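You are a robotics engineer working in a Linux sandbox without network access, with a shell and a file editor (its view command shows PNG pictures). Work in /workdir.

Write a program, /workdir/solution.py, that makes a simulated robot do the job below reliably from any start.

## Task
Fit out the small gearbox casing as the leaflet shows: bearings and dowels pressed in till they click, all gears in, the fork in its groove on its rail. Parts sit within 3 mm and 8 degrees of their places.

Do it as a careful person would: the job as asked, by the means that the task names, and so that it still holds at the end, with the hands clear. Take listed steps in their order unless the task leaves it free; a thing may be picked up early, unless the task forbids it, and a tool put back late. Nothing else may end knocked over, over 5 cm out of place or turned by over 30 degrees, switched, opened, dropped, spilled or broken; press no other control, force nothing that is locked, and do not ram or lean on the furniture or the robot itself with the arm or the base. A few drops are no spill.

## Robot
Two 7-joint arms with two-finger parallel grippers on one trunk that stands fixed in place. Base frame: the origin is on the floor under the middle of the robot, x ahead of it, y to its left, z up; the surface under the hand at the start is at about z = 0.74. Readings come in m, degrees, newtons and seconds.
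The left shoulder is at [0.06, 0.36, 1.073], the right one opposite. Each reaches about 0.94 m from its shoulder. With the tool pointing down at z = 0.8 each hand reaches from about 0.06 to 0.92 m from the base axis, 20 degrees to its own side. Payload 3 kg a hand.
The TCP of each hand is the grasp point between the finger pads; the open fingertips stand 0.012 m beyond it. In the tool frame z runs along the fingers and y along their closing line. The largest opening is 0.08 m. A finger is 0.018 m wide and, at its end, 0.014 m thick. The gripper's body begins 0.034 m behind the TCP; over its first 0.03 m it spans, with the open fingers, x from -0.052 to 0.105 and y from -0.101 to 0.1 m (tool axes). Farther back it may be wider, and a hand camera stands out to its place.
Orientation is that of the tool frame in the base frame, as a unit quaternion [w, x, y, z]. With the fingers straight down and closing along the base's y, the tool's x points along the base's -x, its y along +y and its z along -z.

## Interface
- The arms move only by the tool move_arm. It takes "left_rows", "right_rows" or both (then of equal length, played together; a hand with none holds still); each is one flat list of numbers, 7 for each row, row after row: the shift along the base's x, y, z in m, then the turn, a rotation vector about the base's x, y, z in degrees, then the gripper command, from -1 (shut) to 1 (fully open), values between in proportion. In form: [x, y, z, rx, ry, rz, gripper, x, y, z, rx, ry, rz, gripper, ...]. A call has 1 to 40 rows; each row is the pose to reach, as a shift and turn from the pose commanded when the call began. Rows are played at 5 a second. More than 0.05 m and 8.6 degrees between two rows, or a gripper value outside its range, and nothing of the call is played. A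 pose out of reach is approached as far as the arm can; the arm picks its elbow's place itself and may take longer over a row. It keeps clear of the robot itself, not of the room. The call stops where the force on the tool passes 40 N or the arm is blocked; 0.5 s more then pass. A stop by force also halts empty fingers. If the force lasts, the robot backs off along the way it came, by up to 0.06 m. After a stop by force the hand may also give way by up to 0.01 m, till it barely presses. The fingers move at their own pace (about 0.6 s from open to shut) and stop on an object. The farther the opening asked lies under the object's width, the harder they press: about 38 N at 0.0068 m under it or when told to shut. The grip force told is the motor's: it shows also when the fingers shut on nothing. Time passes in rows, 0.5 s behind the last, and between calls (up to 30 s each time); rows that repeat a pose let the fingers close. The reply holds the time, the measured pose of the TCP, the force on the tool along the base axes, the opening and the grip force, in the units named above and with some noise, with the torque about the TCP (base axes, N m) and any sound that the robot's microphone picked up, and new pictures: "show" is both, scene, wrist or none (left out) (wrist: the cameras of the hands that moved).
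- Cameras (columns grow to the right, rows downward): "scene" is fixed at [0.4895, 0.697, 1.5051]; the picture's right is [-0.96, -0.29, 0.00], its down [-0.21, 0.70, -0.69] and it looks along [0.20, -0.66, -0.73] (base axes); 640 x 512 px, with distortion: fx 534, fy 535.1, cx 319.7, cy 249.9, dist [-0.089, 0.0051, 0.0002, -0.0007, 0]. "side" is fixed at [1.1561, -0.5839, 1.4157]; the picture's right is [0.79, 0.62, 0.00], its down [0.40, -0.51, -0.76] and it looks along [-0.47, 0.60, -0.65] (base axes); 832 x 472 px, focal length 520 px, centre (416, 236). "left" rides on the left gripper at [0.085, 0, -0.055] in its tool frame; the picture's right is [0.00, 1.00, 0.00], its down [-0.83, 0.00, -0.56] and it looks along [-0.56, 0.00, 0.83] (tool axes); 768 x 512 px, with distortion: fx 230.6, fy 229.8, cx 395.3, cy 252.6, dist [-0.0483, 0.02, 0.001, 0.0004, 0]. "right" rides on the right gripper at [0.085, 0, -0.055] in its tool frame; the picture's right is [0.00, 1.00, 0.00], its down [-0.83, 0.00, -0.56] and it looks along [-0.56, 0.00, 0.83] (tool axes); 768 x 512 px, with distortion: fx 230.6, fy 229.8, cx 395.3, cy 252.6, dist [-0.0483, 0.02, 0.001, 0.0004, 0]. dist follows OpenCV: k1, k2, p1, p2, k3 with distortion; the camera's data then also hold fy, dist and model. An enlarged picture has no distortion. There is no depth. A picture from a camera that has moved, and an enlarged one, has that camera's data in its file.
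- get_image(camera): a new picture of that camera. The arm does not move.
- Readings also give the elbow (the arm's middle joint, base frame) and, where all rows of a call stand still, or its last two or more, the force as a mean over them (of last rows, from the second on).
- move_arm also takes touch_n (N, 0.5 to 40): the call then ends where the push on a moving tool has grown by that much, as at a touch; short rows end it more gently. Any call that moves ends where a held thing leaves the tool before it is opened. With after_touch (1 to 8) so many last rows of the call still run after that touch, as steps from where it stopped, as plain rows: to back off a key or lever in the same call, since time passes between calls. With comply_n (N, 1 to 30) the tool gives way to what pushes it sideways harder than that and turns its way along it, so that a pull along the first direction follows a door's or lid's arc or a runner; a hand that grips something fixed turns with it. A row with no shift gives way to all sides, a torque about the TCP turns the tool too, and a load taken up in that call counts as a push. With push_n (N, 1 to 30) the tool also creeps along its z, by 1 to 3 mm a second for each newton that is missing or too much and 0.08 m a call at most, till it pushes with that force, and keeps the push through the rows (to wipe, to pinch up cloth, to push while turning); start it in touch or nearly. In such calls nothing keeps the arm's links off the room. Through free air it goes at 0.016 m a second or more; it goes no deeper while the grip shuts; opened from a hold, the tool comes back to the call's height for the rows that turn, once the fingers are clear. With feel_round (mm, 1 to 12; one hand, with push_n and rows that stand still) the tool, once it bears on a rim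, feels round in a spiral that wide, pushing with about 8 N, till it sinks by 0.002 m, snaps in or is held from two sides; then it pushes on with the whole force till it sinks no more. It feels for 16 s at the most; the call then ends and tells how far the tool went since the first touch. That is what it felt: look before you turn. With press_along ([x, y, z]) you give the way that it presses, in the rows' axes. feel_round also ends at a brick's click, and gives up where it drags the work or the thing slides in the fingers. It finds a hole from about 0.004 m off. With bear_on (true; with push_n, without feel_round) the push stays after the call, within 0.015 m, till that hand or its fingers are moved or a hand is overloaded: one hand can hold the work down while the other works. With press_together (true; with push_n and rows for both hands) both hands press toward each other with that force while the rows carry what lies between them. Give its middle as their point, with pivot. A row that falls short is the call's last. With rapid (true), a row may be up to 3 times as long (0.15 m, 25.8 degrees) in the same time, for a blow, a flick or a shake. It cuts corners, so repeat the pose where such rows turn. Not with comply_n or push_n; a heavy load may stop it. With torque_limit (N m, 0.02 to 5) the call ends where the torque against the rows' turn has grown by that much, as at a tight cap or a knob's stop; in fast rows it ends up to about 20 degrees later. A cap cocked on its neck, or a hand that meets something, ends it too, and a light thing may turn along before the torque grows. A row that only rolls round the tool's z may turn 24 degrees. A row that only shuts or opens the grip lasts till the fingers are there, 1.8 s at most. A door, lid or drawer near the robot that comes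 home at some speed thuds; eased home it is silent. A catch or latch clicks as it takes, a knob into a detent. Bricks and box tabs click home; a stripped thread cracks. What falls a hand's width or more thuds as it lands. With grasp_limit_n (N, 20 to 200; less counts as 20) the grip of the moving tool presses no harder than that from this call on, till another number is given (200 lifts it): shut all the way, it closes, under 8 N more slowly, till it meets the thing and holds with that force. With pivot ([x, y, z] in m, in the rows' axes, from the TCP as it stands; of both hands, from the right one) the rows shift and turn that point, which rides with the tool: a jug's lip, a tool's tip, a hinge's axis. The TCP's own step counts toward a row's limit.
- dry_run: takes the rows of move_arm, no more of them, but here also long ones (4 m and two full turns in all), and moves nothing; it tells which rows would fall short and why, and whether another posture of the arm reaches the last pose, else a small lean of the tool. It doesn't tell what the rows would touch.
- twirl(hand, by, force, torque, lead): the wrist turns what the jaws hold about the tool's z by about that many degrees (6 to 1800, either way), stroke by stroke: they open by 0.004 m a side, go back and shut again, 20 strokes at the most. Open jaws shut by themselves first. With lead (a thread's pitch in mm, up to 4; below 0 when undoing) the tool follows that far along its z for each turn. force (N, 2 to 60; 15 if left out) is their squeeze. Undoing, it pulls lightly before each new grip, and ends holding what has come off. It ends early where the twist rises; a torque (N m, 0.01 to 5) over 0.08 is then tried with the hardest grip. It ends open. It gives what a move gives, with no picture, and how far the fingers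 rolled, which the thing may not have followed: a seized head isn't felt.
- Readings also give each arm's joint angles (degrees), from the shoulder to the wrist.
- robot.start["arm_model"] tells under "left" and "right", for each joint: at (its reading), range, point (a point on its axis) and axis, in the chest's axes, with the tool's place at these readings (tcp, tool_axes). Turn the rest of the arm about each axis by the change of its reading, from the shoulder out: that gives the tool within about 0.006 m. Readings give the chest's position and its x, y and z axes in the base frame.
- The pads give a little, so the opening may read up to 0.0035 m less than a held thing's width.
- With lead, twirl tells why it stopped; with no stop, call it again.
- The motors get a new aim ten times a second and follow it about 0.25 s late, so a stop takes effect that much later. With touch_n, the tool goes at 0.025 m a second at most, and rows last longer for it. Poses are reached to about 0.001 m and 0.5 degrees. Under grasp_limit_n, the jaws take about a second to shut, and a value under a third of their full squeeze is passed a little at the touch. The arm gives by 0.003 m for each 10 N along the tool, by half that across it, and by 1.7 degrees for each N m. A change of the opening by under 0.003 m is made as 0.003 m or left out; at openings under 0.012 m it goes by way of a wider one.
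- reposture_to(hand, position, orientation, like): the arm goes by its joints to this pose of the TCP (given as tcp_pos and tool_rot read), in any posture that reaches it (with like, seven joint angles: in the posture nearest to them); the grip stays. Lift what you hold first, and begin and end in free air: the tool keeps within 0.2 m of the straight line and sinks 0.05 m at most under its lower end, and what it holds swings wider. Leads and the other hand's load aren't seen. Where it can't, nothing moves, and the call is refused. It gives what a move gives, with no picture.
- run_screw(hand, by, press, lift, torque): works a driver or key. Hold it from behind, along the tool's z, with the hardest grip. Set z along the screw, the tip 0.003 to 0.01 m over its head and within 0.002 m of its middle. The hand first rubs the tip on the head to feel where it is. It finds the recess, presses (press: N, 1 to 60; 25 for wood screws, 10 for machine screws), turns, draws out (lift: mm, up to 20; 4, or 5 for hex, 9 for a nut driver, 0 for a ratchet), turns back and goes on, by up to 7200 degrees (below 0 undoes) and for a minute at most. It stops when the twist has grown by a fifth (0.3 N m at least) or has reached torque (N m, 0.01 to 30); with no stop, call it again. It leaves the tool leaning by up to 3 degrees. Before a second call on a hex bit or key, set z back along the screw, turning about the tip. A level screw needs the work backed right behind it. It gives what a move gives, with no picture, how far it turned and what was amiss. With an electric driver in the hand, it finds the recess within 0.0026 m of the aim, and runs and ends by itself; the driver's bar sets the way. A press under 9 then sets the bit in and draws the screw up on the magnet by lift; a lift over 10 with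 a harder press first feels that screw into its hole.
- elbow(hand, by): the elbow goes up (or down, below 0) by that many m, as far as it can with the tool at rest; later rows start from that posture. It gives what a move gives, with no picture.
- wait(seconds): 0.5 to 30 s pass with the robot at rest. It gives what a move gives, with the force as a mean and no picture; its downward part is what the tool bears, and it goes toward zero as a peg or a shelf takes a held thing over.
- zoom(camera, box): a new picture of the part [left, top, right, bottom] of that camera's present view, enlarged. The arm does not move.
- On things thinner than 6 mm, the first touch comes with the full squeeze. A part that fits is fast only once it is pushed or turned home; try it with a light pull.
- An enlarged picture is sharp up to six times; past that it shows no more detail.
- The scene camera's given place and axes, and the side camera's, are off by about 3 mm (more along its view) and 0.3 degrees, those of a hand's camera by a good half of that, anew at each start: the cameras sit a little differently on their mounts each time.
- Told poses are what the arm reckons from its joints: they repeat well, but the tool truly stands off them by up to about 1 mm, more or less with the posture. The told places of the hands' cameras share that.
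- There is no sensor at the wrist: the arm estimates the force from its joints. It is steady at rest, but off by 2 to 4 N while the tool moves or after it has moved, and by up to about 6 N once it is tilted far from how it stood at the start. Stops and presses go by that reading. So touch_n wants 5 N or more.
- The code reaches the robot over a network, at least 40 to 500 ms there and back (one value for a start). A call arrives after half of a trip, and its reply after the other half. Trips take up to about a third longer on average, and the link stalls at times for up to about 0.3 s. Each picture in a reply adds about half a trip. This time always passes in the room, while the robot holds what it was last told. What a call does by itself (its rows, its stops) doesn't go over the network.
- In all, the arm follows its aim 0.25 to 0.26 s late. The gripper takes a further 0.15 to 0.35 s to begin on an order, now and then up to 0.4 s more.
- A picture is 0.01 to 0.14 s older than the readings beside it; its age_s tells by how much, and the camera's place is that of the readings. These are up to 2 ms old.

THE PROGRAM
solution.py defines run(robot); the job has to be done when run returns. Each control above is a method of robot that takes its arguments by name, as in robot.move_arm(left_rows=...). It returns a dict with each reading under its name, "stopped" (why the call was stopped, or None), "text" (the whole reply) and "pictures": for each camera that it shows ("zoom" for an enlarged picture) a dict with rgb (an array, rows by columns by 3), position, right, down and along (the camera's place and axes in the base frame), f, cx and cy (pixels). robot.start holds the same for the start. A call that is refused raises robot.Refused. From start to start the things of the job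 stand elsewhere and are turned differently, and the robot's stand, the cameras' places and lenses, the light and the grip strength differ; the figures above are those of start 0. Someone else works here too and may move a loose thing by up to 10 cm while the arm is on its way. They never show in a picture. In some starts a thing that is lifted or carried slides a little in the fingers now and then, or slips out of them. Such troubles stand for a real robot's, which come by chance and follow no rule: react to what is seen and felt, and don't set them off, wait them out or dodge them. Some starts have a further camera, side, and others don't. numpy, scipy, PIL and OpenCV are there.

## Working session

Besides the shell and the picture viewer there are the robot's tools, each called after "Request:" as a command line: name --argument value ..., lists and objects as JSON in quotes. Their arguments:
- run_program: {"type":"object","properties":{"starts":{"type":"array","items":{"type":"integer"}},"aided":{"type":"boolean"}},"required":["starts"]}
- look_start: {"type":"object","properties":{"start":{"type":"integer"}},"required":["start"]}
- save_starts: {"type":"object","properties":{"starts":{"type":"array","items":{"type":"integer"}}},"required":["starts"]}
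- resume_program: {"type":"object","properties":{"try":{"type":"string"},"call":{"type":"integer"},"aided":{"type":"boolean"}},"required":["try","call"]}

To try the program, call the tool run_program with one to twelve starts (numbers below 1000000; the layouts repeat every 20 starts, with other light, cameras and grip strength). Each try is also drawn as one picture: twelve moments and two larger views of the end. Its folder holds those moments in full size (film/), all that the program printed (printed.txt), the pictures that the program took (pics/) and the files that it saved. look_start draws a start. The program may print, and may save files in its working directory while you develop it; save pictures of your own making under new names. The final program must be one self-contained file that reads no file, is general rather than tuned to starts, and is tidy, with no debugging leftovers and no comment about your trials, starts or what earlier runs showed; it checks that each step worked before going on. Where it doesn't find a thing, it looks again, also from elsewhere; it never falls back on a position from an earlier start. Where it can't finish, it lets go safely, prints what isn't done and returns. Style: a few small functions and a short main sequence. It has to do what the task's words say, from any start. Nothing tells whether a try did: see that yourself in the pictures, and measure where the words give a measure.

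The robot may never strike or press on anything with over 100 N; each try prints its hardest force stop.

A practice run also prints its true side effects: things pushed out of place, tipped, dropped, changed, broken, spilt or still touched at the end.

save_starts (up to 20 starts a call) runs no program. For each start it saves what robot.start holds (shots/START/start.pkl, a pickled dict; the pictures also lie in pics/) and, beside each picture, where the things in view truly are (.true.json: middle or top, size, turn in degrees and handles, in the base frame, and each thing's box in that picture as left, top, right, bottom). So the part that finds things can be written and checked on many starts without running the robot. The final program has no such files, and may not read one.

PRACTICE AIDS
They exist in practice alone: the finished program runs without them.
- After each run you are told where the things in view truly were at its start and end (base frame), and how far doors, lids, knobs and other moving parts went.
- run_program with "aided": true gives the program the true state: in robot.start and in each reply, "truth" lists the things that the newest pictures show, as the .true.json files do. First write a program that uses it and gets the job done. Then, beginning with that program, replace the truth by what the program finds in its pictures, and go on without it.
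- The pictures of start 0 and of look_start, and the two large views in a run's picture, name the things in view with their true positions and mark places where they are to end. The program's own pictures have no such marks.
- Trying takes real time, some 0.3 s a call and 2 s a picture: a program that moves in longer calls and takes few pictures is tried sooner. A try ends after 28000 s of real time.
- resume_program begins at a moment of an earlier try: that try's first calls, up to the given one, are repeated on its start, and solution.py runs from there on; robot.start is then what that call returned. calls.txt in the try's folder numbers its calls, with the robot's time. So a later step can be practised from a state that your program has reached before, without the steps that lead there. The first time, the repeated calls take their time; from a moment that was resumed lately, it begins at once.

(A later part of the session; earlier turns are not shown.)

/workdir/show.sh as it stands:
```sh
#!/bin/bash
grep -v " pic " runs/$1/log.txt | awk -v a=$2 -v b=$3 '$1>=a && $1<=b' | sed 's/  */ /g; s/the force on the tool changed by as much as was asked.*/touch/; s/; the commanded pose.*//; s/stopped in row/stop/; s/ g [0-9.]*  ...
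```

Request:
run_program --starts '[105,117,104,125,137,108,109,112,114,115,116,100]' --aided true

```text
start 105: the program ran to its end; ended at 854 s after 493 calls; force stops 1, the hardest at 40 N; side effects: none; picture: runs/024_start105/film.png
truly, at the start (base frame, m): ring magnet middle [0.515, -0.036, 0.757], turned -73.0 degrees; final drive wheel middle [0.535, 0.305, 0.789], turned -90.0 degrees; two-gear layshaft middle [0.7, 0.226, 0.79], turned 28.0 degrees; reverse gear middle [0.505, 0.032, 0.758], turned -23.0 degrees; grooved drive shaft middle [0.552, 0.399, 0.79], turned 93.0 degrees; bronze selector fork middle [0.605, -0.286, 0.754], turned -146.0 degrees; selector rail middle [0.53, 0.215, 0.797], turned -90.0 degrees; red-sealed bearing middle [0.493, 0.12, 0.758], turned 55.0 degrees; small sealed bearing middle [0.488, -0.141, 0.757], turned -113.0 degrees; small sealed bearing middle [0.588, -0.15, 0.757], turned -13.0 degrees; locating dowel middle [0.547, -0.187, 0.757], turned 90.0 degrees; locating dowel middle [0.609, -0.227, 0.757], turned -14.0 degrees; casing parts board middle [0.59, 0.05, 0.756], turned -90.0 degrees; small gearbox casing middle [0.623, 0.051, 0.785], turned -90.0 degrees
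truly, at the end (base frame, m): ring magnet middle [0.583, 0.033, 0.773], turned -73.0 degrees; final drive wheel middle [0.625, 0.108, 0.797], turned -89.0 degrees; two-gear layshaft middle [0.625, 0.055, 0.799], turned -57.0 degrees; reverse gear middle [0.659, 0.009, 0.807], turned -98.0 degrees; grooved drive shaft middle [0.625, 0.01, 0.812], turned 93.0 degrees; bronze selector fork middle [0.625, -0.013, 0.826], turned -91.0 degrees; selector rail middle [0.625, -0.033, 0.817], turned -135.0 degrees; red-sealed bearing middle [0.626, 0.107, 0.774], turned -51.0 degrees; small sealed bearing middle [0.626, 0.055, 0.775], turned -173.0 degrees; small sealed bearing middle [0.625, 0.009, 0.775], turned 31.0 degrees; locating dowel middle [0.57, -0.048, 0.797], turned -79.0 degrees; locating dowel middle [0.688, 0.141, 0.797], turned 64.0 degrees
layshaft: the layshaft is no longer where it was seen
selector fork: the fingers met something on the way down
selector fork: row 5 steps farther than a row can; nothing moved
All parts are fitted.
fitted 12 clock 853.9 cpu 152 calls 487

start 117: the program ran to its end; ended at 603 s after 338 calls; force stops 0; side effects: none; picture: runs/024_start117/film.png
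truly, at the start (base frame, m): ring magnet middle [0.6, -0.075, 0.757], turned -90.0 degrees; final drive wheel middle [0.706, 0.361, 0.775], turned 121.0 degrees; two-gear layshaft middle [0.74, 0.175, 0.791], turned -90.0 degrees; reverse gear middle [0.779, -0.191, 0.758], turned -54.0 degrees; grooved drive shaft middle [0.75, 0.265, 0.804], turned -90.0 degrees; bronze selector fork middle [0.727, -0.334, 0.754], turned 176.0 degrees; selector rail middle [0.63, 0.165, 0.797], turned -90.0 degrees; red-sealed bearing middle [0.71, -0.17, 0.758], turned -90.0 degrees; small sealed bearing middle [0.602, -0.155, 0.757], turned 124.0 degrees; small sealed bearing middle [0.588, -0.004, 0.757], turned 105.0 degrees; locating dowel middle [0.8, -0.236, 0.757], turned -80.0 degrees; locating dowel middle [0.655, -0.27, 0.763], turned -90.0 degrees; casing parts board middle [0.69, 0.0, 0.756], turned -90.0 degrees; small gearbox casing middle [0.723, 0.001, 0.785], turned -90.0 degrees
truly, at the end (base frame, m): ring magnet middle [0.683, -0.017, 0.773], turned -90.0 degrees; final drive wheel middle [0.725, 0.058, 0.797], turned 121.0 degrees; two-gear layshaft middle [0.725, 0.006, 0.799], turned -90.0 degrees; reverse gear middle [0.759, -0.04, 0.807], turned 36.0 degrees; grooved drive shaft middle [0.725, -0.041, 0.812], turned -91.0 degrees; bronze selector fork middle [0.725, -0.063, 0.826], turned -89.0 degrees; selector rail middle [0.725, -0.083, 0.817], turned -46.0 degrees; red-sealed bearing middle [0.725, 0.057, 0.774], turned -60.0 degrees; small sealed bearing middle [0.725, 0.005, 0.775], turned 64.0 degrees; small sealed bearing middle [0.725, -0.041, 0.775], turned 150.0 degrees; locating dowel middle [0.669, -0.099, 0.797], turned -173.0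 degrees; locating dowel middle [0.787, 0.091, 0.797], turned -103.0 degrees
All parts are fitted.
fitted 12 clock 603.0 cpu 70 calls 336

start 104: the program ran to its end; ended at 604 s after 369 calls; force stops 0; side effects: none; picture: runs/024_start104/film.png
truly, at the start (base frame, m): ring magnet middle [0.46, 0.073, 0.757], turned -150.0 degrees; final drive wheel middle [0.486, 0.339, 0.789], turned -133.0 degrees; two-gear layshaft middle [0.59, 0.195, 0.791], turned -90.0 degrees; reverse gear middle [0.625, -0.15, 0.758], turned -90.0 degrees; grooved drive shaft middle [0.585, 0.537, 0.757], turned 5.0 degrees; bronze selector fork middle [0.56, -0.353, 0.751], turned 16.0 degrees; selector rail middle [0.48, 0.185, 0.797], turned -90.0 degrees; red-sealed bearing middle [0.445, -0.005, 0.758], turned -101.0 degrees; small sealed bearing middle [0.441, -0.117, 0.757], turned 107.0 degrees; small sealed bearing middle [0.496, -0.134, 0.757], turned 14.0 degrees; locating dowel middle [0.498, -0.402, 0.745], turned -72.0 degrees; locating dowel middle [0.582, -0.271, 0.757], turned 12.0 degrees; casing parts board middle [0.54, 0.02, 0.756], turned -90.0 degrees; small gearbox casing middle [0.573, 0.021, 0.785], turned -90.0 degrees; gearbox leaflet middle [0.832, -0.094, 0.873], turned -96.0 degrees
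truly, at the end (base frame, m): ring magnet middle [0.533, 0.004, 0.773], turned -165.0 degrees; final drive wheel middle [0.575, 0.078, 0.797], turned -128.0 degrees; two-gear layshaft middle [0.575, 0.026, 0.799], turned -92.0 degrees; reverse gear middle [0.609, -0.021, 0.807], turned 15.0 degrees; grooved drive shaft middle [0.575, -0.02, 0.812], turned 14.0 degrees; bronze selector fork middle [0.575, -0.042, 0.826], turned -90.0 degrees; selector rail middle [0.575, -0.063, 0.817], turned -44.0 degrees; red-sealed bearing middle [0.575, 0.077, 0.774], turned -151.0 degrees; small sealed bearing middle [0.575, -0.021, 0.775], turned 151.0 degrees; small sealed bearing middle [0.575, 0.025, 0.775], turned 59.0 degrees; locating dowel middle [0.52, -0.079, 0.797], turned -156.0 degrees; locating dowel middle [0.637, 0.111, 0.797], turned 85.0 degrees
red bearing: the red bearing is no longer where it was seen
near dowel: row 1 steps farther than a row can; nothing moved
All parts are fitted.
fitted 12 clock 604.5 cpu 88 calls 364

start 125: the program ran to its end; ended at 649 s after 385 calls; force stops 0; side effects: none; picture: runs/024_start125/film.png
truly, at the start (base frame, m): ring magnet middle [0.515, -0.036, 0.757], turned -73.0 degrees; final drive wheel middle [0.535, 0.305, 0.789], turned -90.0 degrees; two-gear layshaft middle [0.7, 0.226, 0.79], turned 28.0 degrees; reverse gear middle [0.505, 0.032, 0.758], turned -23.0 degrees; grooved drive shaft middle [0.552, 0.399, 0.79], turned 93.0 degrees; bronze selector fork middle [0.605, -0.286, 0.754], turned -146.0 degrees; selector rail middle [0.53, 0.215, 0.797], turned -90.0 degrees; red-sealed bearing middle [0.493, 0.12, 0.758], turned 55.0 degrees; small sealed bearing middle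 [0.488, -0.141, 0.757], turned -113.0 degrees; small sealed bearing middle [0.588, -0.15, 0.757], turned -13.0 degrees; locating dowel middle [0.547, -0.187, 0.757], turned 90.0 degrees; locating dowel middle [0.609, -0.227, 0.757], turned -14.0 degrees; small gearbox casing middle [0.623, 0.051, 0.785], turned -90.0 degrees; casing parts board middle [0.59, 0.05, 0.756], turned -90.0 degrees
truly, at the end (base frame, m): ring magnet middle [0.582, 0.033, 0.773], turned -73.0 degrees; final drive wheel middle [0.625, 0.107, 0.797], turned -90.0 degrees; two-gear layshaft middle [0.625, 0.055, 0.799], turned -123.0 degrees; reverse gear middle [0.659, 0.009, 0.807], turned -99.0 degrees; grooved drive shaft middle [0.625, 0.009, 0.812], turned 92.0 degrees; bronze selector fork middle [0.625, -0.012, 0.826], turned -91.0 degrees; selector rail middle [0.625, -0.032, 0.817], turned -135.0 degrees; red-sealed bearing middle [0.625, 0.107, 0.774], turned -50.0 degrees; small sealed bearing middle [0.625, 0.055, 0.775], turned -173.0 degrees; small sealed bearing middle [0.625, 0.009, 0.775], turned 32.0 degrees; locating dowel middle [0.687, 0.141, 0.797], turned -22.0 degrees; locating dowel middle [0.569, -0.049, 0.797], turned 25.0 degrees
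layshaft: there is no room to take the layshaft
far dowel: the dowel is no longer where it was seen
All parts are fitted.
fitted 12 clock 648.5 cpu 98 calls 383

start 137: the program ran to its end; ended at 663 s after 396 calls; force stops 0; side effects: none; picture: runs/024_start137/film.png
truly, at the start (base frame, m): ring magnet middle [0.6, -0.075, 0.757], turned -90.0 degrees; final drive wheel middle [0.706, 0.361, 0.775], turned 121.0 degrees; two-gear layshaft middle [0.74, 0.175, 0.791], turned -90.0 degrees; reverse gear middle [0.779, -0.191, 0.758], turned -54.0 degrees; grooved drive shaft middle [0.75, 0.265, 0.804], turned -90.0 degrees; bronze selector fork middle [0.727, -0.334, 0.754], turned 176.0 degrees; selector rail middle [0.63, 0.165, 0.797], turned -90.0 degrees; red-sealed bearing middle [0.71, -0.17, 0.758], turned -90.0 degrees; small sealed bearing middle [0.602, -0.155, 0.757], turned 124.0 degrees; small sealed bearing middle [0.588, -0.004, 0.757], turned 105.0 degrees; locating dowel middle [0.8, -0.236, 0.757], turned -80.0 degrees; locating dowel middle [0.655, -0.27, 0.763], turned -90.0 degrees; casing parts board middle [0.69, 0.0, 0.756], turned -90.0 degrees; small gearbox casing middle [0.723, 0.001, 0.785], turned -90.0 degrees
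truly, at the end (base frame, m): ring magnet middle [0.683, -0.017, 0.773], turned -90.0 degrees; final drive wheel middle [0.725, 0.058, 0.797], turned 121.0 degrees; two-gear layshaft middle [0.725, 0.006, 0.799], turned -89.0 degrees; reverse gear middle [0.759, -0.041, 0.807], turned 63.0 degrees; grooved drive shaft middle [0.725, -0.041, 0.812], turned -89.0 degrees; bronze selector fork middle [0.725, -0.063, 0.826], turned -90.0 degrees; selector rail middle [0.725, -0.083, 0.817], turned -45.0 degrees; red-sealed bearing middle [0.725, 0.057, 0.774], turned -45.0 degrees; small sealed bearing middle [0.725, 0.005, 0.775], turned 64.0 degrees; small sealed bearing middle [0.725, -0.041, 0.775], turned 58.0 degrees; locating dowel middle [0.787, 0.091, 0.797], turned -162.0 degrees; locating dowel middle [0.669, -0.098, 0.797], turned -113.0 degrees
reverse gear: the hand was stopped on its way
far dowel: the dowel has turned too far in the fingers
far dowel: the dowel has turned too far in the fingers
All parts are fitted.
fitted 12 clock 662.5 cpu 81 calls 394

start 108: the program ran to its end; ended at 702 s after 361 calls; force stops 0; side effects: none; picture: runs/024_start108/film.png
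truly, at the start (base frame, m): ring magnet middle [0.488, -0.177, 0.757], turned 125.0 degrees; final drive wheel middle [0.476, 0.266, 0.787], turned -91.0 degrees; two-gear layshaft middle [0.698, 0.179, 0.791], turned 179.0 degrees; reverse gear middle [0.675, -0.17, 0.758], turned -90.0 degrees; grooved drive shaft middle [0.65, 0.265, 0.804], turned -90.0 degrees; bronze selector fork middle [0.653, -0.347, 0.751], turned -3.0 degrees; selector rail middle [0.53, 0.165, 0.797], turned -90.0 degrees; red-sealed bearing middle [0.61, -0.17, 0.758], turned -90.0 degrees; small sealed bearing middle [0.495, 0.06, 0.757], turned -65.0 degrees; small sealed bearing middle [0.555, -0.19, 0.757], turned -90.0 degrees; locating dowel middle [0.558, -0.229, 0.757], turned -36.0 degrees; locating dowel middle [0.596, -0.285, 0.757], turned 151.0 degrees; casing parts board middle [0.59, 0.0, 0.756], turned -90.0 degrees; gearbox leaflet middle [0.911, -0.131, 0.873], turned -103.0 degrees; small gearbox casing middle [0.623, 0.001, 0.785], turned -90.0 degrees
truly, at the end (base frame, m): ring magnet middle [0.582, -0.016, 0.773], turned 125.0 degrees; final drive wheel middle [0.625, 0.057, 0.797], turned -92.0 degrees; two-gear layshaft middle [0.625, 0.006, 0.799], turned -179.0 degrees; reverse gear middle [0.659, -0.04, 0.807], turned 45.0 degrees; grooved drive shaft middle [0.625, -0.04, 0.812], turned -89.0 degrees; bronze selector fork middle [0.625, -0.063, 0.826], turned -90.0 degrees; selector rail middle [0.625, -0.083, 0.817], turned -45.0 degrees; red-sealed bearing middle [0.625, 0.057, 0.774], turned -45.0 degrees; small sealed bearing middle [0.625, 0.005, 0.775], turned -126.0 degrees; small sealed bearing middle [0.625, -0.041, 0.775], turned -89.0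 degrees; locating dowel middle [0.687, 0.091, 0.797], turned -55.0 degrees; locating dowel middle [0.57, -0.099, 0.797], turned 21.0 degrees
All parts are fitted.
fitted 12 clock 701.6 cpu 81 calls 359

start 109: the program ran to its end; ended at 637 s after 385 calls; force stops 0; side effects: none; picture: runs/024_start109/film.png
truly, at the start (base frame, m): ring magnet middle [0.415, 0.006, 0.757], turned 88.0 degrees; final drive wheel middle [0.378, 0.405, 0.788], turned -30.0 degrees; two-gear layshaft middle [0.385, 0.145, 0.789], turned 103.0 degrees; reverse gear middle [0.593, -0.108, 0.758], turned -96.0 degrees; grooved drive shaft middle [0.519, 0.448, 0.79], turned -155.0 degrees; bronze selector fork middle [0.548, -0.236, 0.754], turned -103.0 degrees; selector rail middle [0.43, 0.265, 0.797], turned -90.0 degrees; red-sealed bearing middle [0.51, -0.07, 0.758], turned -90.0 degrees; small sealed bearing middle [0.408, -0.098, 0.757], turned 77.0 degrees; small sealed bearing middle [0.455, -0.09, 0.757], turned -90.0 degrees; locating dowel middle [0.599, -0.17, 0.757], turned 162.0 degrees; locating dowel middle [0.456, -0.199, 0.757], turned 73.0 degrees; casing parts board middle [0.49, 0.1, 0.756], turned -90.0 degrees; small gearbox casing middle [0.523, 0.101, 0.785], turned -90.0 degrees; gearbox leaflet middle [0.804, 0.03, 0.873], turned -89.0 degrees
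truly, at the end (base frame, m): ring magnet middle [0.482, 0.082, 0.773], turned 88.0 degrees; final drive wheel middle [0.526, 0.157, 0.797], turned -27.0 degrees; two-gear layshaft middle [0.525, 0.105, 0.799], turned 103.0 degrees; reverse gear middle [0.56, 0.059, 0.807], turned 10.0 degrees; grooved drive shaft middle [0.526, 0.059, 0.812], turned -156.0 degrees; bronze selector fork middle [0.525, 0.037, 0.826], turned -90.0 degrees; selector rail middle [0.525, 0.017, 0.817], turned -165.0 degrees; red-sealed bearing middle [0.526, 0.157, 0.774], turned 135.0 degrees; small sealed bearing middle [0.526, 0.105, 0.775], turned 16.0 degrees; small sealed bearing middle [0.525, 0.059, 0.775], turned -136.0 degrees; locating dowel middle [0.588, 0.19, 0.797], turned 160.0 degrees; locating dowel middle [0.469, 0.001, 0.797], turned -98.0 degrees; casing parts board middle [0.49, 0.1, 0.756], turned -90.0 degrees
All parts are fitted.
fitted 12 clock 636.7 cpu 106 calls 382

start 112: the program ran to its end; ended at 627 s after 362 calls; force stops 0; side effects: none; picture: runs/024_start112/film.png
truly, at the start (base frame, m): ring magnet middle [0.511, 0.148, 0.757], turned 43.0 degrees; final drive wheel middle [0.565, 0.42, 0.789], turned 93.0 degrees; two-gear layshaft middle [0.64, 0.275, 0.791], turned -90.0 degrees; reverse gear middle [0.694, -0.079, 0.758], turned -157.0 degrees; grooved drive shaft middle [0.471, 0.35, 0.802], turned 81.0 degrees; bronze selector fork middle [0.68, -0.154, 0.765], turned -90.0 degrees; selector rail middle [0.53, 0.265, 0.797], turned -90.0 degrees; red-sealed bearing middle [0.628, -0.08, 0.758], turned 15.0 degrees; small sealed bearing middle [0.5, -0.09, 0.757], turned -90.0 degrees; small sealed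 bearing middle [0.555, -0.09, 0.757], turned -90.0 degrees; locating dowel middle [0.662, -0.284, 0.745], turned 177.0 degrees; locating dowel middle [0.632, -0.184, 0.757], turned -43.0 degrees; casing parts board middle [0.59, 0.1, 0.756], turned -90.0 degrees; small gearbox casing middle [0.623, 0.101, 0.785], turned -90.0 degrees
truly, at the end (base frame, m): ring magnet middle [0.583, 0.084, 0.773], turned 43.0 degrees; final drive wheel middle [0.625, 0.157, 0.797], turned 34.0 degrees; two-gear layshaft middle [0.625, 0.105, 0.799], turned -90.0 degrees; reverse gear middle [0.659, 0.059, 0.807], turned -52.0 degrees; grooved drive shaft middle [0.625, 0.059, 0.812], turned 78.0 degrees; bronze selector fork middle [0.625, 0.038, 0.826], turned -90.0 degrees; selector rail middle [0.625, 0.018, 0.817], turned -45.0 degrees; red-sealed bearing middle [0.625, 0.157, 0.774], turned -60.0 degrees; small sealed bearing middle [0.625, 0.105, 0.775], turned -30.0 degrees; small sealed bearing middle [0.625, 0.059, 0.775], turned -90.0 degrees; locating dowel middle [0.687, 0.191, 0.797], turned -125.0 degrees; locating dowel middle [0.57, 0.001, 0.797], turned 84.0 degrees
All parts are fitted.
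fitted 12 clock 627.4 cpu 83 calls 359

start 114: the program ran to its end; ended at 644 s after 348 calls; force stops 0; side effects: none; picture: runs/024_start114/film.png
truly, at the start (base frame, m): ring magnet middle [0.502, -0.011, 0.757], turned 127.0 degrees; final drive wheel middle [0.558, 0.306, 0.775], turned 27.0 degrees; two-gear layshaft middle [0.64, 0.125, 0.791], turned -90.0 degrees; reverse gear middle [0.696, -0.21, 0.758], turned 115.0 degrees; grooved drive shaft middle [0.721, 0.462, 0.757], turned 120.0 degrees; bronze selector fork middle [0.548, -0.407, 0.751], turned 50.0 degrees; selector rail middle [0.53, 0.115, 0.797], turned -90.0 degrees; red-sealed bearing middle [0.61, -0.22, 0.758], turned -90.0 degrees; small sealed bearing middle [0.5, -0.24, 0.757], turned -90.0 degrees; small sealed bearing middle [0.554, -0.215, 0.757], turned 105.0 degrees; locating dowel middle [0.702, -0.431, 0.745], turned -74.0 degrees; locating dowel middle [0.625, -0.341, 0.757], turned 145.0 degrees; casing parts board middle [0.59, -0.05, 0.756], turned -90.0 degrees; small gearbox casing middle [0.623, -0.049, 0.785], turned -90.0 degrees
truly, at the end (base frame, m): ring magnet middle [0.583, -0.067, 0.773], turned 127.0 degrees; final drive wheel middle [0.625, 0.008, 0.797], turned 26.0 degrees; two-gear layshaft middle [0.625, -0.044, 0.799], turned -90.0 degrees; reverse gear middle [0.66, -0.09, 0.807], turned -140.0 degrees; grooved drive shaft middle [0.626, -0.09, 0.812], turned 133.0 degrees; bronze selector fork middle [0.626, -0.113, 0.826], turned -89.0 degrees; selector rail middle [0.626, -0.133, 0.817], turned -45.0 degrees; red-sealed bearing middle [0.625, 0.007, 0.774], turned -45.0 degrees; small sealed bearing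 middle [0.625, -0.045, 0.775], turned -31.0 degrees; small sealed bearing middle [0.625, -0.091, 0.775], turned 60.0 degrees; locating dowel middle [0.57, -0.149, 0.797], turned -173.0 degrees; locating dowel middle [0.688, 0.041, 0.797], turned 52.0 degrees
All parts are fitted.
fitted 12 clock 643.9 cpu 81 calls 346

start 115: the program ran to its end; ended at 724 s after 442 calls; force stops 0; side effects: none; picture: runs/024_start115/film.png
truly, at the start (base frame, m): ring magnet middle [0.531, -0.087, 0.757], turned -136.0 degrees; final drive wheel middle [0.529, 0.311, 0.772], turned -16.0 degrees; two-gear layshaft middle [0.69, 0.125, 0.791], turned -90.0 degrees; reverse gear middle [0.725, -0.22, 0.758], turned -90.0 degrees; grooved drive shaft middle [0.732, 0.491, 0.757], turned -34.0 degrees; bronze selector fork middle [0.711, -0.38, 0.758], turned 144.0 degrees; selector rail middle [0.58, 0.115, 0.797], turned -90.0 degrees; red-sealed bearing middle [0.66, -0.22, 0.758], turned -90.0 degrees; small sealed bearing middle [0.536, -0.172, 0.757], turned -54.0 degrees; small sealed bearing middle [0.533, 0.007, 0.757], turned 67.0 degrees; locating dowel middle [0.558, -0.281, 0.757], turned -130.0 degrees; locating dowel middle [0.591, -0.369, 0.757], turned 50.0 degrees; small gearbox casing middle [0.673, -0.049, 0.785], turned -90.0 degrees; casing parts board middle [0.64, -0.05, 0.756], turned -90.0 degrees
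truly, at the end (base frame, m): ring magnet middle [0.633, -0.067, 0.773], turned -136.0 degrees; final drive wheel middle [0.675, 0.008, 0.797], turned -30.0 degrees; two-gear layshaft middle [0.675, -0.044, 0.799], turned -90.0 degrees; reverse gear middle [0.71, -0.09, 0.807], turned 11.0 degrees; grooved drive shaft middle [0.675, -0.09, 0.812], turned -103.0 degrees; bronze selector fork middle [0.676, -0.112, 0.826], turned -90.0 degrees; selector rail middle [0.675, -0.132, 0.817], turned -134.0 degrees; red-sealed bearing middle [0.675, 0.007, 0.774], turned -44.0 degrees; small sealed bearing middle [0.675, -0.091, 0.775], turned -99.0 degrees; small sealed bearing middle [0.675, -0.045, 0.775], turned 7.0 degrees; locating dowel middle [0.62, -0.149, 0.797], turned 25.0 degrees; locating dowel middle [0.738, 0.041, 0.797], turned -161.0 degrees
selector fork: the selector fork has turned too far in the fingers
selector fork: there is no room to take the selector fork
selector fork: there is no room to take the selector fork
All parts are fitted.
fitted 12 clock 724.0 cpu 114 calls 439

start 116: the program ran to its end; ended at 699 s after 405 calls; force stops 0; side effects: none; picture: runs/024_start116/film.png
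truly, at the start (base frame, m): ring magnet middle [0.507, 0.039, 0.757], turned -138.0 degrees; final drive wheel middle [0.535, 0.205, 0.789], turned -90.0 degrees; two-gear layshaft middle [0.697, 0.133, 0.791], turned 45.0 degrees; reverse gear middle [0.675, -0.22, 0.758], turned -90.0 degrees; grooved drive shaft middle [0.602, 0.31, 0.79], turned -72.0 degrees; bronze selector fork middle [0.572, -0.389, 0.754], turned -140.0 degrees; selector rail middle [0.53, 0.115, 0.797], turned -90.0 degrees; red-sealed bearing middle [0.492, -0.084, 0.758], turned -81.0 degrees; small sealed bearing middle [0.5, -0.24, 0.757], turned -90.0 degrees; small sealed bearing middle [0.583, -0.258, 0.757], turned -146.0 degrees; locating dowel middle [0.509, -0.275, 0.757], turned 167.0 degrees; locating dowel middle [0.59, -0.308, 0.757], turned -94.0 degrees; casing parts board middle [0.59, -0.05, 0.756], turned -90.0 degrees; small gearbox casing middle [0.623, -0.049, 0.785], turned -90.0 degrees
truly, at the end (base frame, m): ring magnet middle [0.582, -0.067, 0.773], turned -154.0 degrees; final drive wheel middle [0.625, 0.007, 0.797], turned -89.0 degrees; two-gear layshaft middle [0.626, -0.045, 0.799], turned 39.0 degrees; reverse gear middle [0.659, -0.09, 0.807], turned 15.0 degrees; grooved drive shaft middle [0.625, -0.09, 0.812], turned -73.0 degrees; bronze selector fork middle [0.626, -0.113, 0.826], turned -91.0 degrees; selector rail middle [0.625, -0.133, 0.817], turned -135.0 degrees; red-sealed bearing middle [0.625, 0.007, 0.774], turned 176.0 degrees; small sealed bearing middle [0.625, -0.045, 0.775], turned -120.0 degrees; small sealed bearing middle [0.625, -0.091, 0.775], turned -177.0 degrees; locating dowel middle [0.687, 0.041, 0.797], turned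 117.0 degrees; locating dowel middle [0.57, -0.149, 0.797], turned 19.0 degrees
selector fork: the fingers met something on the way down
selector fork: the fingers met something on the way down
selector fork: the fingers met something on the way down
selector fork: the fingers met something on the way down
selector fork: the fingers met something on the way down
selector fork: the fingers met something on the way down
selector fork: the fingers met something on the way down
selector fork: the fingers met something on the way down
All parts are fitted.
fitted 12 clock 698.9 cpu 88 calls 403

start 100: the program ran to its end; ended at 832 s after 293 calls; force stops 0; side effects: none; picture: runs/024_start100/film.png
truly, at the start (base frame, m): ring magnet middle [0.613, -0.002, 0.757], turned -132.0 degrees; final drive wheel middle [0.685, 0.373, 0.772], turned 78.0 degrees; two-gear layshaft middle [0.74, 0.175, 0.791], turned -90.0 degrees; reverse gear middle [0.775, -0.17, 0.758], turned -90.0 degrees; grooved drive shaft middle [0.75, 0.265, 0.804], turned -90.0 degrees; bronze selector fork middle [0.717, -0.356, 0.751], turned 147.0 degrees; selector rail middle [0.63, 0.165, 0.797], turned -90.0 degrees; red-sealed bearing middle [0.599, -0.138, 0.758], turned -170.0 degrees; small sealed bearing middle [0.597, -0.081, 0.757], turned 162.0 degrees; small sealed bearing middle [0.655, -0.19, 0.757], turned -90.0 degrees; locating dowel middle [0.777, -0.376, 0.745], turned -57.0 degrees; locating dowel middle [0.63, -0.348, 0.745], turned -17.0 degrees; casing parts board middle [0.69, 0.0, 0.756], turned -90.0 degrees; small gearbox casing middle [0.723, 0.001, 0.785], turned -90.0 degrees
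truly, at the end (base frame, m): ring magnet middle [0.613, -0.002, 0.757], turned -132.0 degrees; final drive wheel middle [0.685, 0.373, 0.772], turned 78.0 degrees; two-gear layshaft middle [0.74, 0.175, 0.791], turned -90.0 degrees; reverse gear middle [0.775, -0.17, 0.758], turned -90.0 degrees; grooved drive shaft middle [0.75, 0.265, 0.804], turned -90.0 degrees; bronze selector fork middle [0.717, -0.356, 0.751], turned 147.0 degrees; selector rail middle [0.63, 0.165, 0.797], turned -90.0 degrees; red-sealed bearing middle [0.725, 0.057, 0.774], turned 160.0 degrees; small sealed bearing middle [0.725, 0.005, 0.775], turned 102.0 degrees; small sealed bearing middle [0.688, -0.117, 0.757], turned -112.0 degrees; locating dowel middle [0.777, -0.376, 0.745], turned -57.0 degrees; locating dowel middle [0.63, -0.348, 0.745], turned -17.0 degrees
third bearing: the hand was stopped on its way
third bearing: there is no room to take the small bearing
third bearing: there is no room to take the small bearing
third bearing: there is no room to take the small bearing
third bearing: there is no room to take the small bearing
third bearing: there is no room to take the small bearing
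third bearing: no small bearing was found
third bearing: there is no room to take the small bearing
third bearing: there is no room to take the small bearing
third bearing: there is no room to take the small bearing
Not done: third bearing, ring magnet, final drive wheel, layshaft, reverse gear, drive shaft, selector fork, selector rail, far dowel, near dowel
fitted 2 clock 832.3 cpu 337 calls 290
```

```bash
cd /workdir; grep -n "!! \|=====" runs/024_start116/log.txt | sed -n 9,14p; T=$(grep "===== selector fork" runs/024_start116/log.txt | head -1 | awk '{print $1}'); ./show.sh 024_start116 $T $((T+60)) 200;  ./show.sh 024_start116 $((T+110)) $((T+150)) 200; echo; grep -B9 "steps farther" runs/024_start10[45]/log.txt -h | grep -v " pic " | cut -c1-220
```

```text
243:  345 ===== selector fork
254:  363 !! the fingers met something on the way down
255:  364 ===== selector fork
266:  377 !! the fingers met something on the way down
267:  379 ===== selector fork
278:  390 !! the fingers met something on the way down
 345 check 1.22 (-0.07 0.30 -0.82) 0.19
 345 check est (624.9 -91.3 809.9) tilt 0.19 low 0.66 est-true (-0.14 -1.28 -2.09) true tilt 0.00
 345 ===== selector fork
 353 seen selector fork 1.04 (-56.4 -345.5 19.3) t1; dowel 1.33 (-115.4 -227.1 17.0) t90; dowel 0.91 (-34.2 -260.1 16.4) t98
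 353 plan 1.4 r pick(y10 t1) place(y60 t0) -> selector fork contact 13.5
 356 close wide 0.84
 356 close selector fork 0.85 (-0.50 -0.01 1.58) 1.35
 356 part est (572.7 -387.5 753.8) tilt 0.00 low 1.70 est-true (0.74 1.48 -0.17) true tilt 1.00
 356 plan 1.3 r pick(y10 t0) place(y60 t0) -> selector fork contact 15.0
 361 mv r 6 touch_n at (558.0 -400.3 769.2) err (0.51 0.11 5.4) 0.00 F (-2.20 -1.20 2.60) w 27.20 stop 5 (right hand): touch
 363 mv r 3 touch_n at (557.8 -400.6 769.1) err (0.31 -0.19 5.3) 0.00 F (-2.20 -0.90 2.60) w 27.20 stop 3 (right hand): touch
 363 !! the fingers met something on the way down
 364 ===== selector fork
 366 seen selector fork 0.96 (-56.4 -345.5 19.8) t1; dowel 1.19 (-115.7 -226.6 16.9) t90; dowel 0.84 (-34.5 -260.1 17.0) t99
 366 plan 1.4 r pick(y10 t1) place(y60 t0) -> selector fork contact 14.0
 369 close wide 0.84
 369 close selector fork 0.84 (-0.36 -0.32 1.12) 1.26
 369 part est (572.9 -387.5 753.9) tilt 0.00 low 1.80 est-true (-0.12 1.46 -0.07) true tilt 1.00
 369 plan 1.3 r pick(y10 t0) place(y60 t0) -> selector fork contact 14.5
 376 mv r 6 touch_n at (558.1 -400.8 769.4) err (0.45 -0.28 5.4) 0.00 F (-1.80 -0.50 1.40) w 26.80 stop 6 (right hand): touch
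 377 mv r 3 touch_n at (558.0 -400.9 769.3) err (0.35 -0.38 5.3) 0.00 F (-2.10 -0.90 2.40) w 26.80 stop 3 (right hand): touch
 377 !! the fingers met something on the way down
 379 ===== selector fork
 380 seen selector fork 0.94 (-56.0 -345.6 19.6) t1; dowel 1.21 (-115.7 -227.0 17.0) t90; dowel 0.76 (-34.7 -260.2 16.7) t99
 380 plan 1.4 r pick(y10 t1) place(y60 t0) -> selector fork contact 14.0
 383 close wide 0.84
 383 close selector fork 0.85 (0.46 0.09 1.37) 1.26
 383 part est (573.1 -387.6 755.2) tilt 0.00 low 3.06 est-true (0.13 1.43 1.19) true tilt 1.00
 383 plan 1.3 r pick(y10 t0) place(y60 t0) -> selector fork contact 15.0
 388 mv r 6 touch_n at (558.5 -401.4 769.3) err (0.55 -0.85 4.15) 0.00 F (-0.60 -1.40 2.90) w 27.20 stop 6 (right hand): touch
 390 mv r 3 touch_n at (558.5 -401.2 769.1) err (0.55 -0.65 3.95) 0.00 F (-3.60 -3.40 11.5) w 27.20 
 390 !! the fingers met something on the way down
 391 mv r 4 at (557.5 -400.8 806.5) err (-1.00 0.40 -4.60) 0.00 F (-2.10 -1.70 -1.00) w 27.20 
 391 ===== selector fork
 394 seen selector fork 0.97 (-55.4 -345.5 20.0) t1; dowel 1.19 (-115.6 -226.4 17.0) t90; dowel 0.81 (-34.4 -259.9 16.9) t99
 394 plan 1.4 r pick(y10 t1) place(y60 t0) -> selector fork contact 14.5
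 397 close wide 0.86
 397 close selector fork 0.86 (-0.42 -0.41 1.02) 1.33
 397 part est (573.9 -387.5 754.1) tilt 0.00 low 1.92 est-true (-0.13 1.46 0.05) true tilt 1.00
 397 plan 1.3 r pick(y11 t0) place(y60 t0) -> selector fork contact 14.5
 402 mv r 6 touch_n at (559.3 -400.7 769.5) err (0.56 -0.07 5.4) 0.00 F (-1.50 -1.20 2.90) w 27.20 stop 6 (right hand): touch
 403 mv r 3 touch_n at (559.3 -400.7 769.5) err (0.56 -0.07 5.4) 0.00 F (-1.70 -1.50 3.50) w 27.20 stop 3 (right hand): touch
 403 !! the fingers met something on the way down
 405 ===== selector fork
 456 mv r 6 touch_n at (560.5 -400.8 769.4) err (0.20 0.07 5.3) 0.00 F (-1.80 -0.70 2.80) w 27.20 stop 6 (right hand): touch
 457 mv r 3 touch_n at (560.6 -400.7 769.4) err (0.30 0.17 5.3) 0.00 F (-2.30 -1.80 2.60) w 27.20 stop 3 (right hand): touch
 457 !! the fingers met something on the way down
 459 ===== selector fork
 460 seen selector fork 0.94 (-53.4 -345.5 19.6) t1; dowel 1.22 (-115.8 -226.9 17.5) t90; dowel 1.02 (-34.5 -259.6 16.2) t89
 460 plan 1.4 r pick(y11 t1) place(y60 t0) -> selector fork contact 14.0
 463 close wide 0.85
 463 close selector fork 0.85 (-0.09 -0.70 1.28) 1.33
 463 part est (575.7 -387.8 754.3) tilt 0.00 low 2.15 est-true (-0.25 2.18 0.28) true tilt 1.00
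 463 plan 1.4 r pick(y27 t0) place(y75 t0) -> selector fork contact 14.5
 468 mv r 6 touch_n at (560.8 -401.1 764.3) err (0.55 0.44 -0.01) 0.00 F (-1.20 -1.30 1.60) w 26.80 
 474 hold 0.94 shift (-0.46 -0.01 -0.12) rot (0.08 1.09 -0.83) w 20.40
 474 hand est (625.2 -142.6 876.0) tilt 1.24 low 104.33 est-true (-0.79 1.35 0.02) true tilt 1.00
 474 refit (-0.31 2.50 1.13) -0.09 0.20 0.54
 481 mv r 8 touch_n at (624.8 -158.7 853.0) err (0.22 0.91 0.17) 0.00 F (-1.00 -1.40 1.40) w 20.40 
 481 hold 0.98 shift (-0.18 -0.04 0.14) rot (-0.00 0.08 0.09) w 20.40
 481 hand est (625.2 -138.4 843.3) tilt 0.00 low 70.19 est-true (-0.79 1.63 0.26) true tilt 1.00
 481 refit (0.10 0.05 0.04) -0.11 0.16 0.50
 487 mv r 4 touch_n at (624.9 -158.5 837.3) err (-0.70 -0.49 -0.04) 0.00 F (-1.50 -0.70 0.60) w 20.40 
 491 mv r 18 touch_n at (625.0 -137.5 837.3) err (-0.54 -0.59 0.06) 0.00 F (-1.20 -2.40 -0.60) w 20.40 
 494 mv r 7 touch_n at (625.0 -130.5 837.3) err (-0.15 -0.59 -0.14) 0.00 F (-1.20 -3.40 -0.50) w 20.40 

  527 plan 2.8 r pick(y17 t31) place(y60 t50) -> near dowel contact 8.0
  529 close wide 0.77
  529 close dowel 1.10 (0.40 -0.18 0.87) 90.46
  529    part est (499.1 -402.0 744.6) tilt 90.00 low 0.07 est-true (1.06 0.02 -0.40) true tilt 90.00
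  529 plan 3.2 r pick(y18 t5) place(y180 t85) -> near dowel contact 12.0
  534    mv r 6 touch_n at (491.5 -404.4 753.1) err (0.21 0.42 -0.16) 0.00 F (-1.00 0.70 1.10) w 15.90 g 0.10 q [-1,25,1,148,29,2,-48] 
  542    mv r 18  at (502.9 -214.6 960.8) err (-7.3 -136.1 25.5) 75.44 F (1.00 -2.20 -0.30) w 8.70 g 27.20 q [-67,-29,91,166,-3,-33,-72] right hand out of reach, approached as far as the arm can: row 6 (row 6: joint 6 at
  542 !! row 1 steps farther than a row can; nothing moved
--
  520 refit (0.08 0.00 -0.30) -0.00 0.19 0.42
  527    mv r 8 touch_n at (624.5 -65.6 856.0) err (0.09 0.41 -0.58) 0.00 F (-0.10 1.50 -1.40) w 20.40 g 38.30 q [4,34,24,108,-15,41,-77] 
  527 hold 0.34 shift (-0.40 4.08 5.7) rot (0.34 24.4 0.22) w 20.40
  527    hand est (626.6 -42.6 830.5) tilt 0.00 low 49.59 est-true (3.61 0.39 -15.5) true tilt 3.00
  527 refit (-0.02 0.16 0.19) 0.02 0.16 0.37
  527 !! row 5 steps farther than a row can; nothing moved
```

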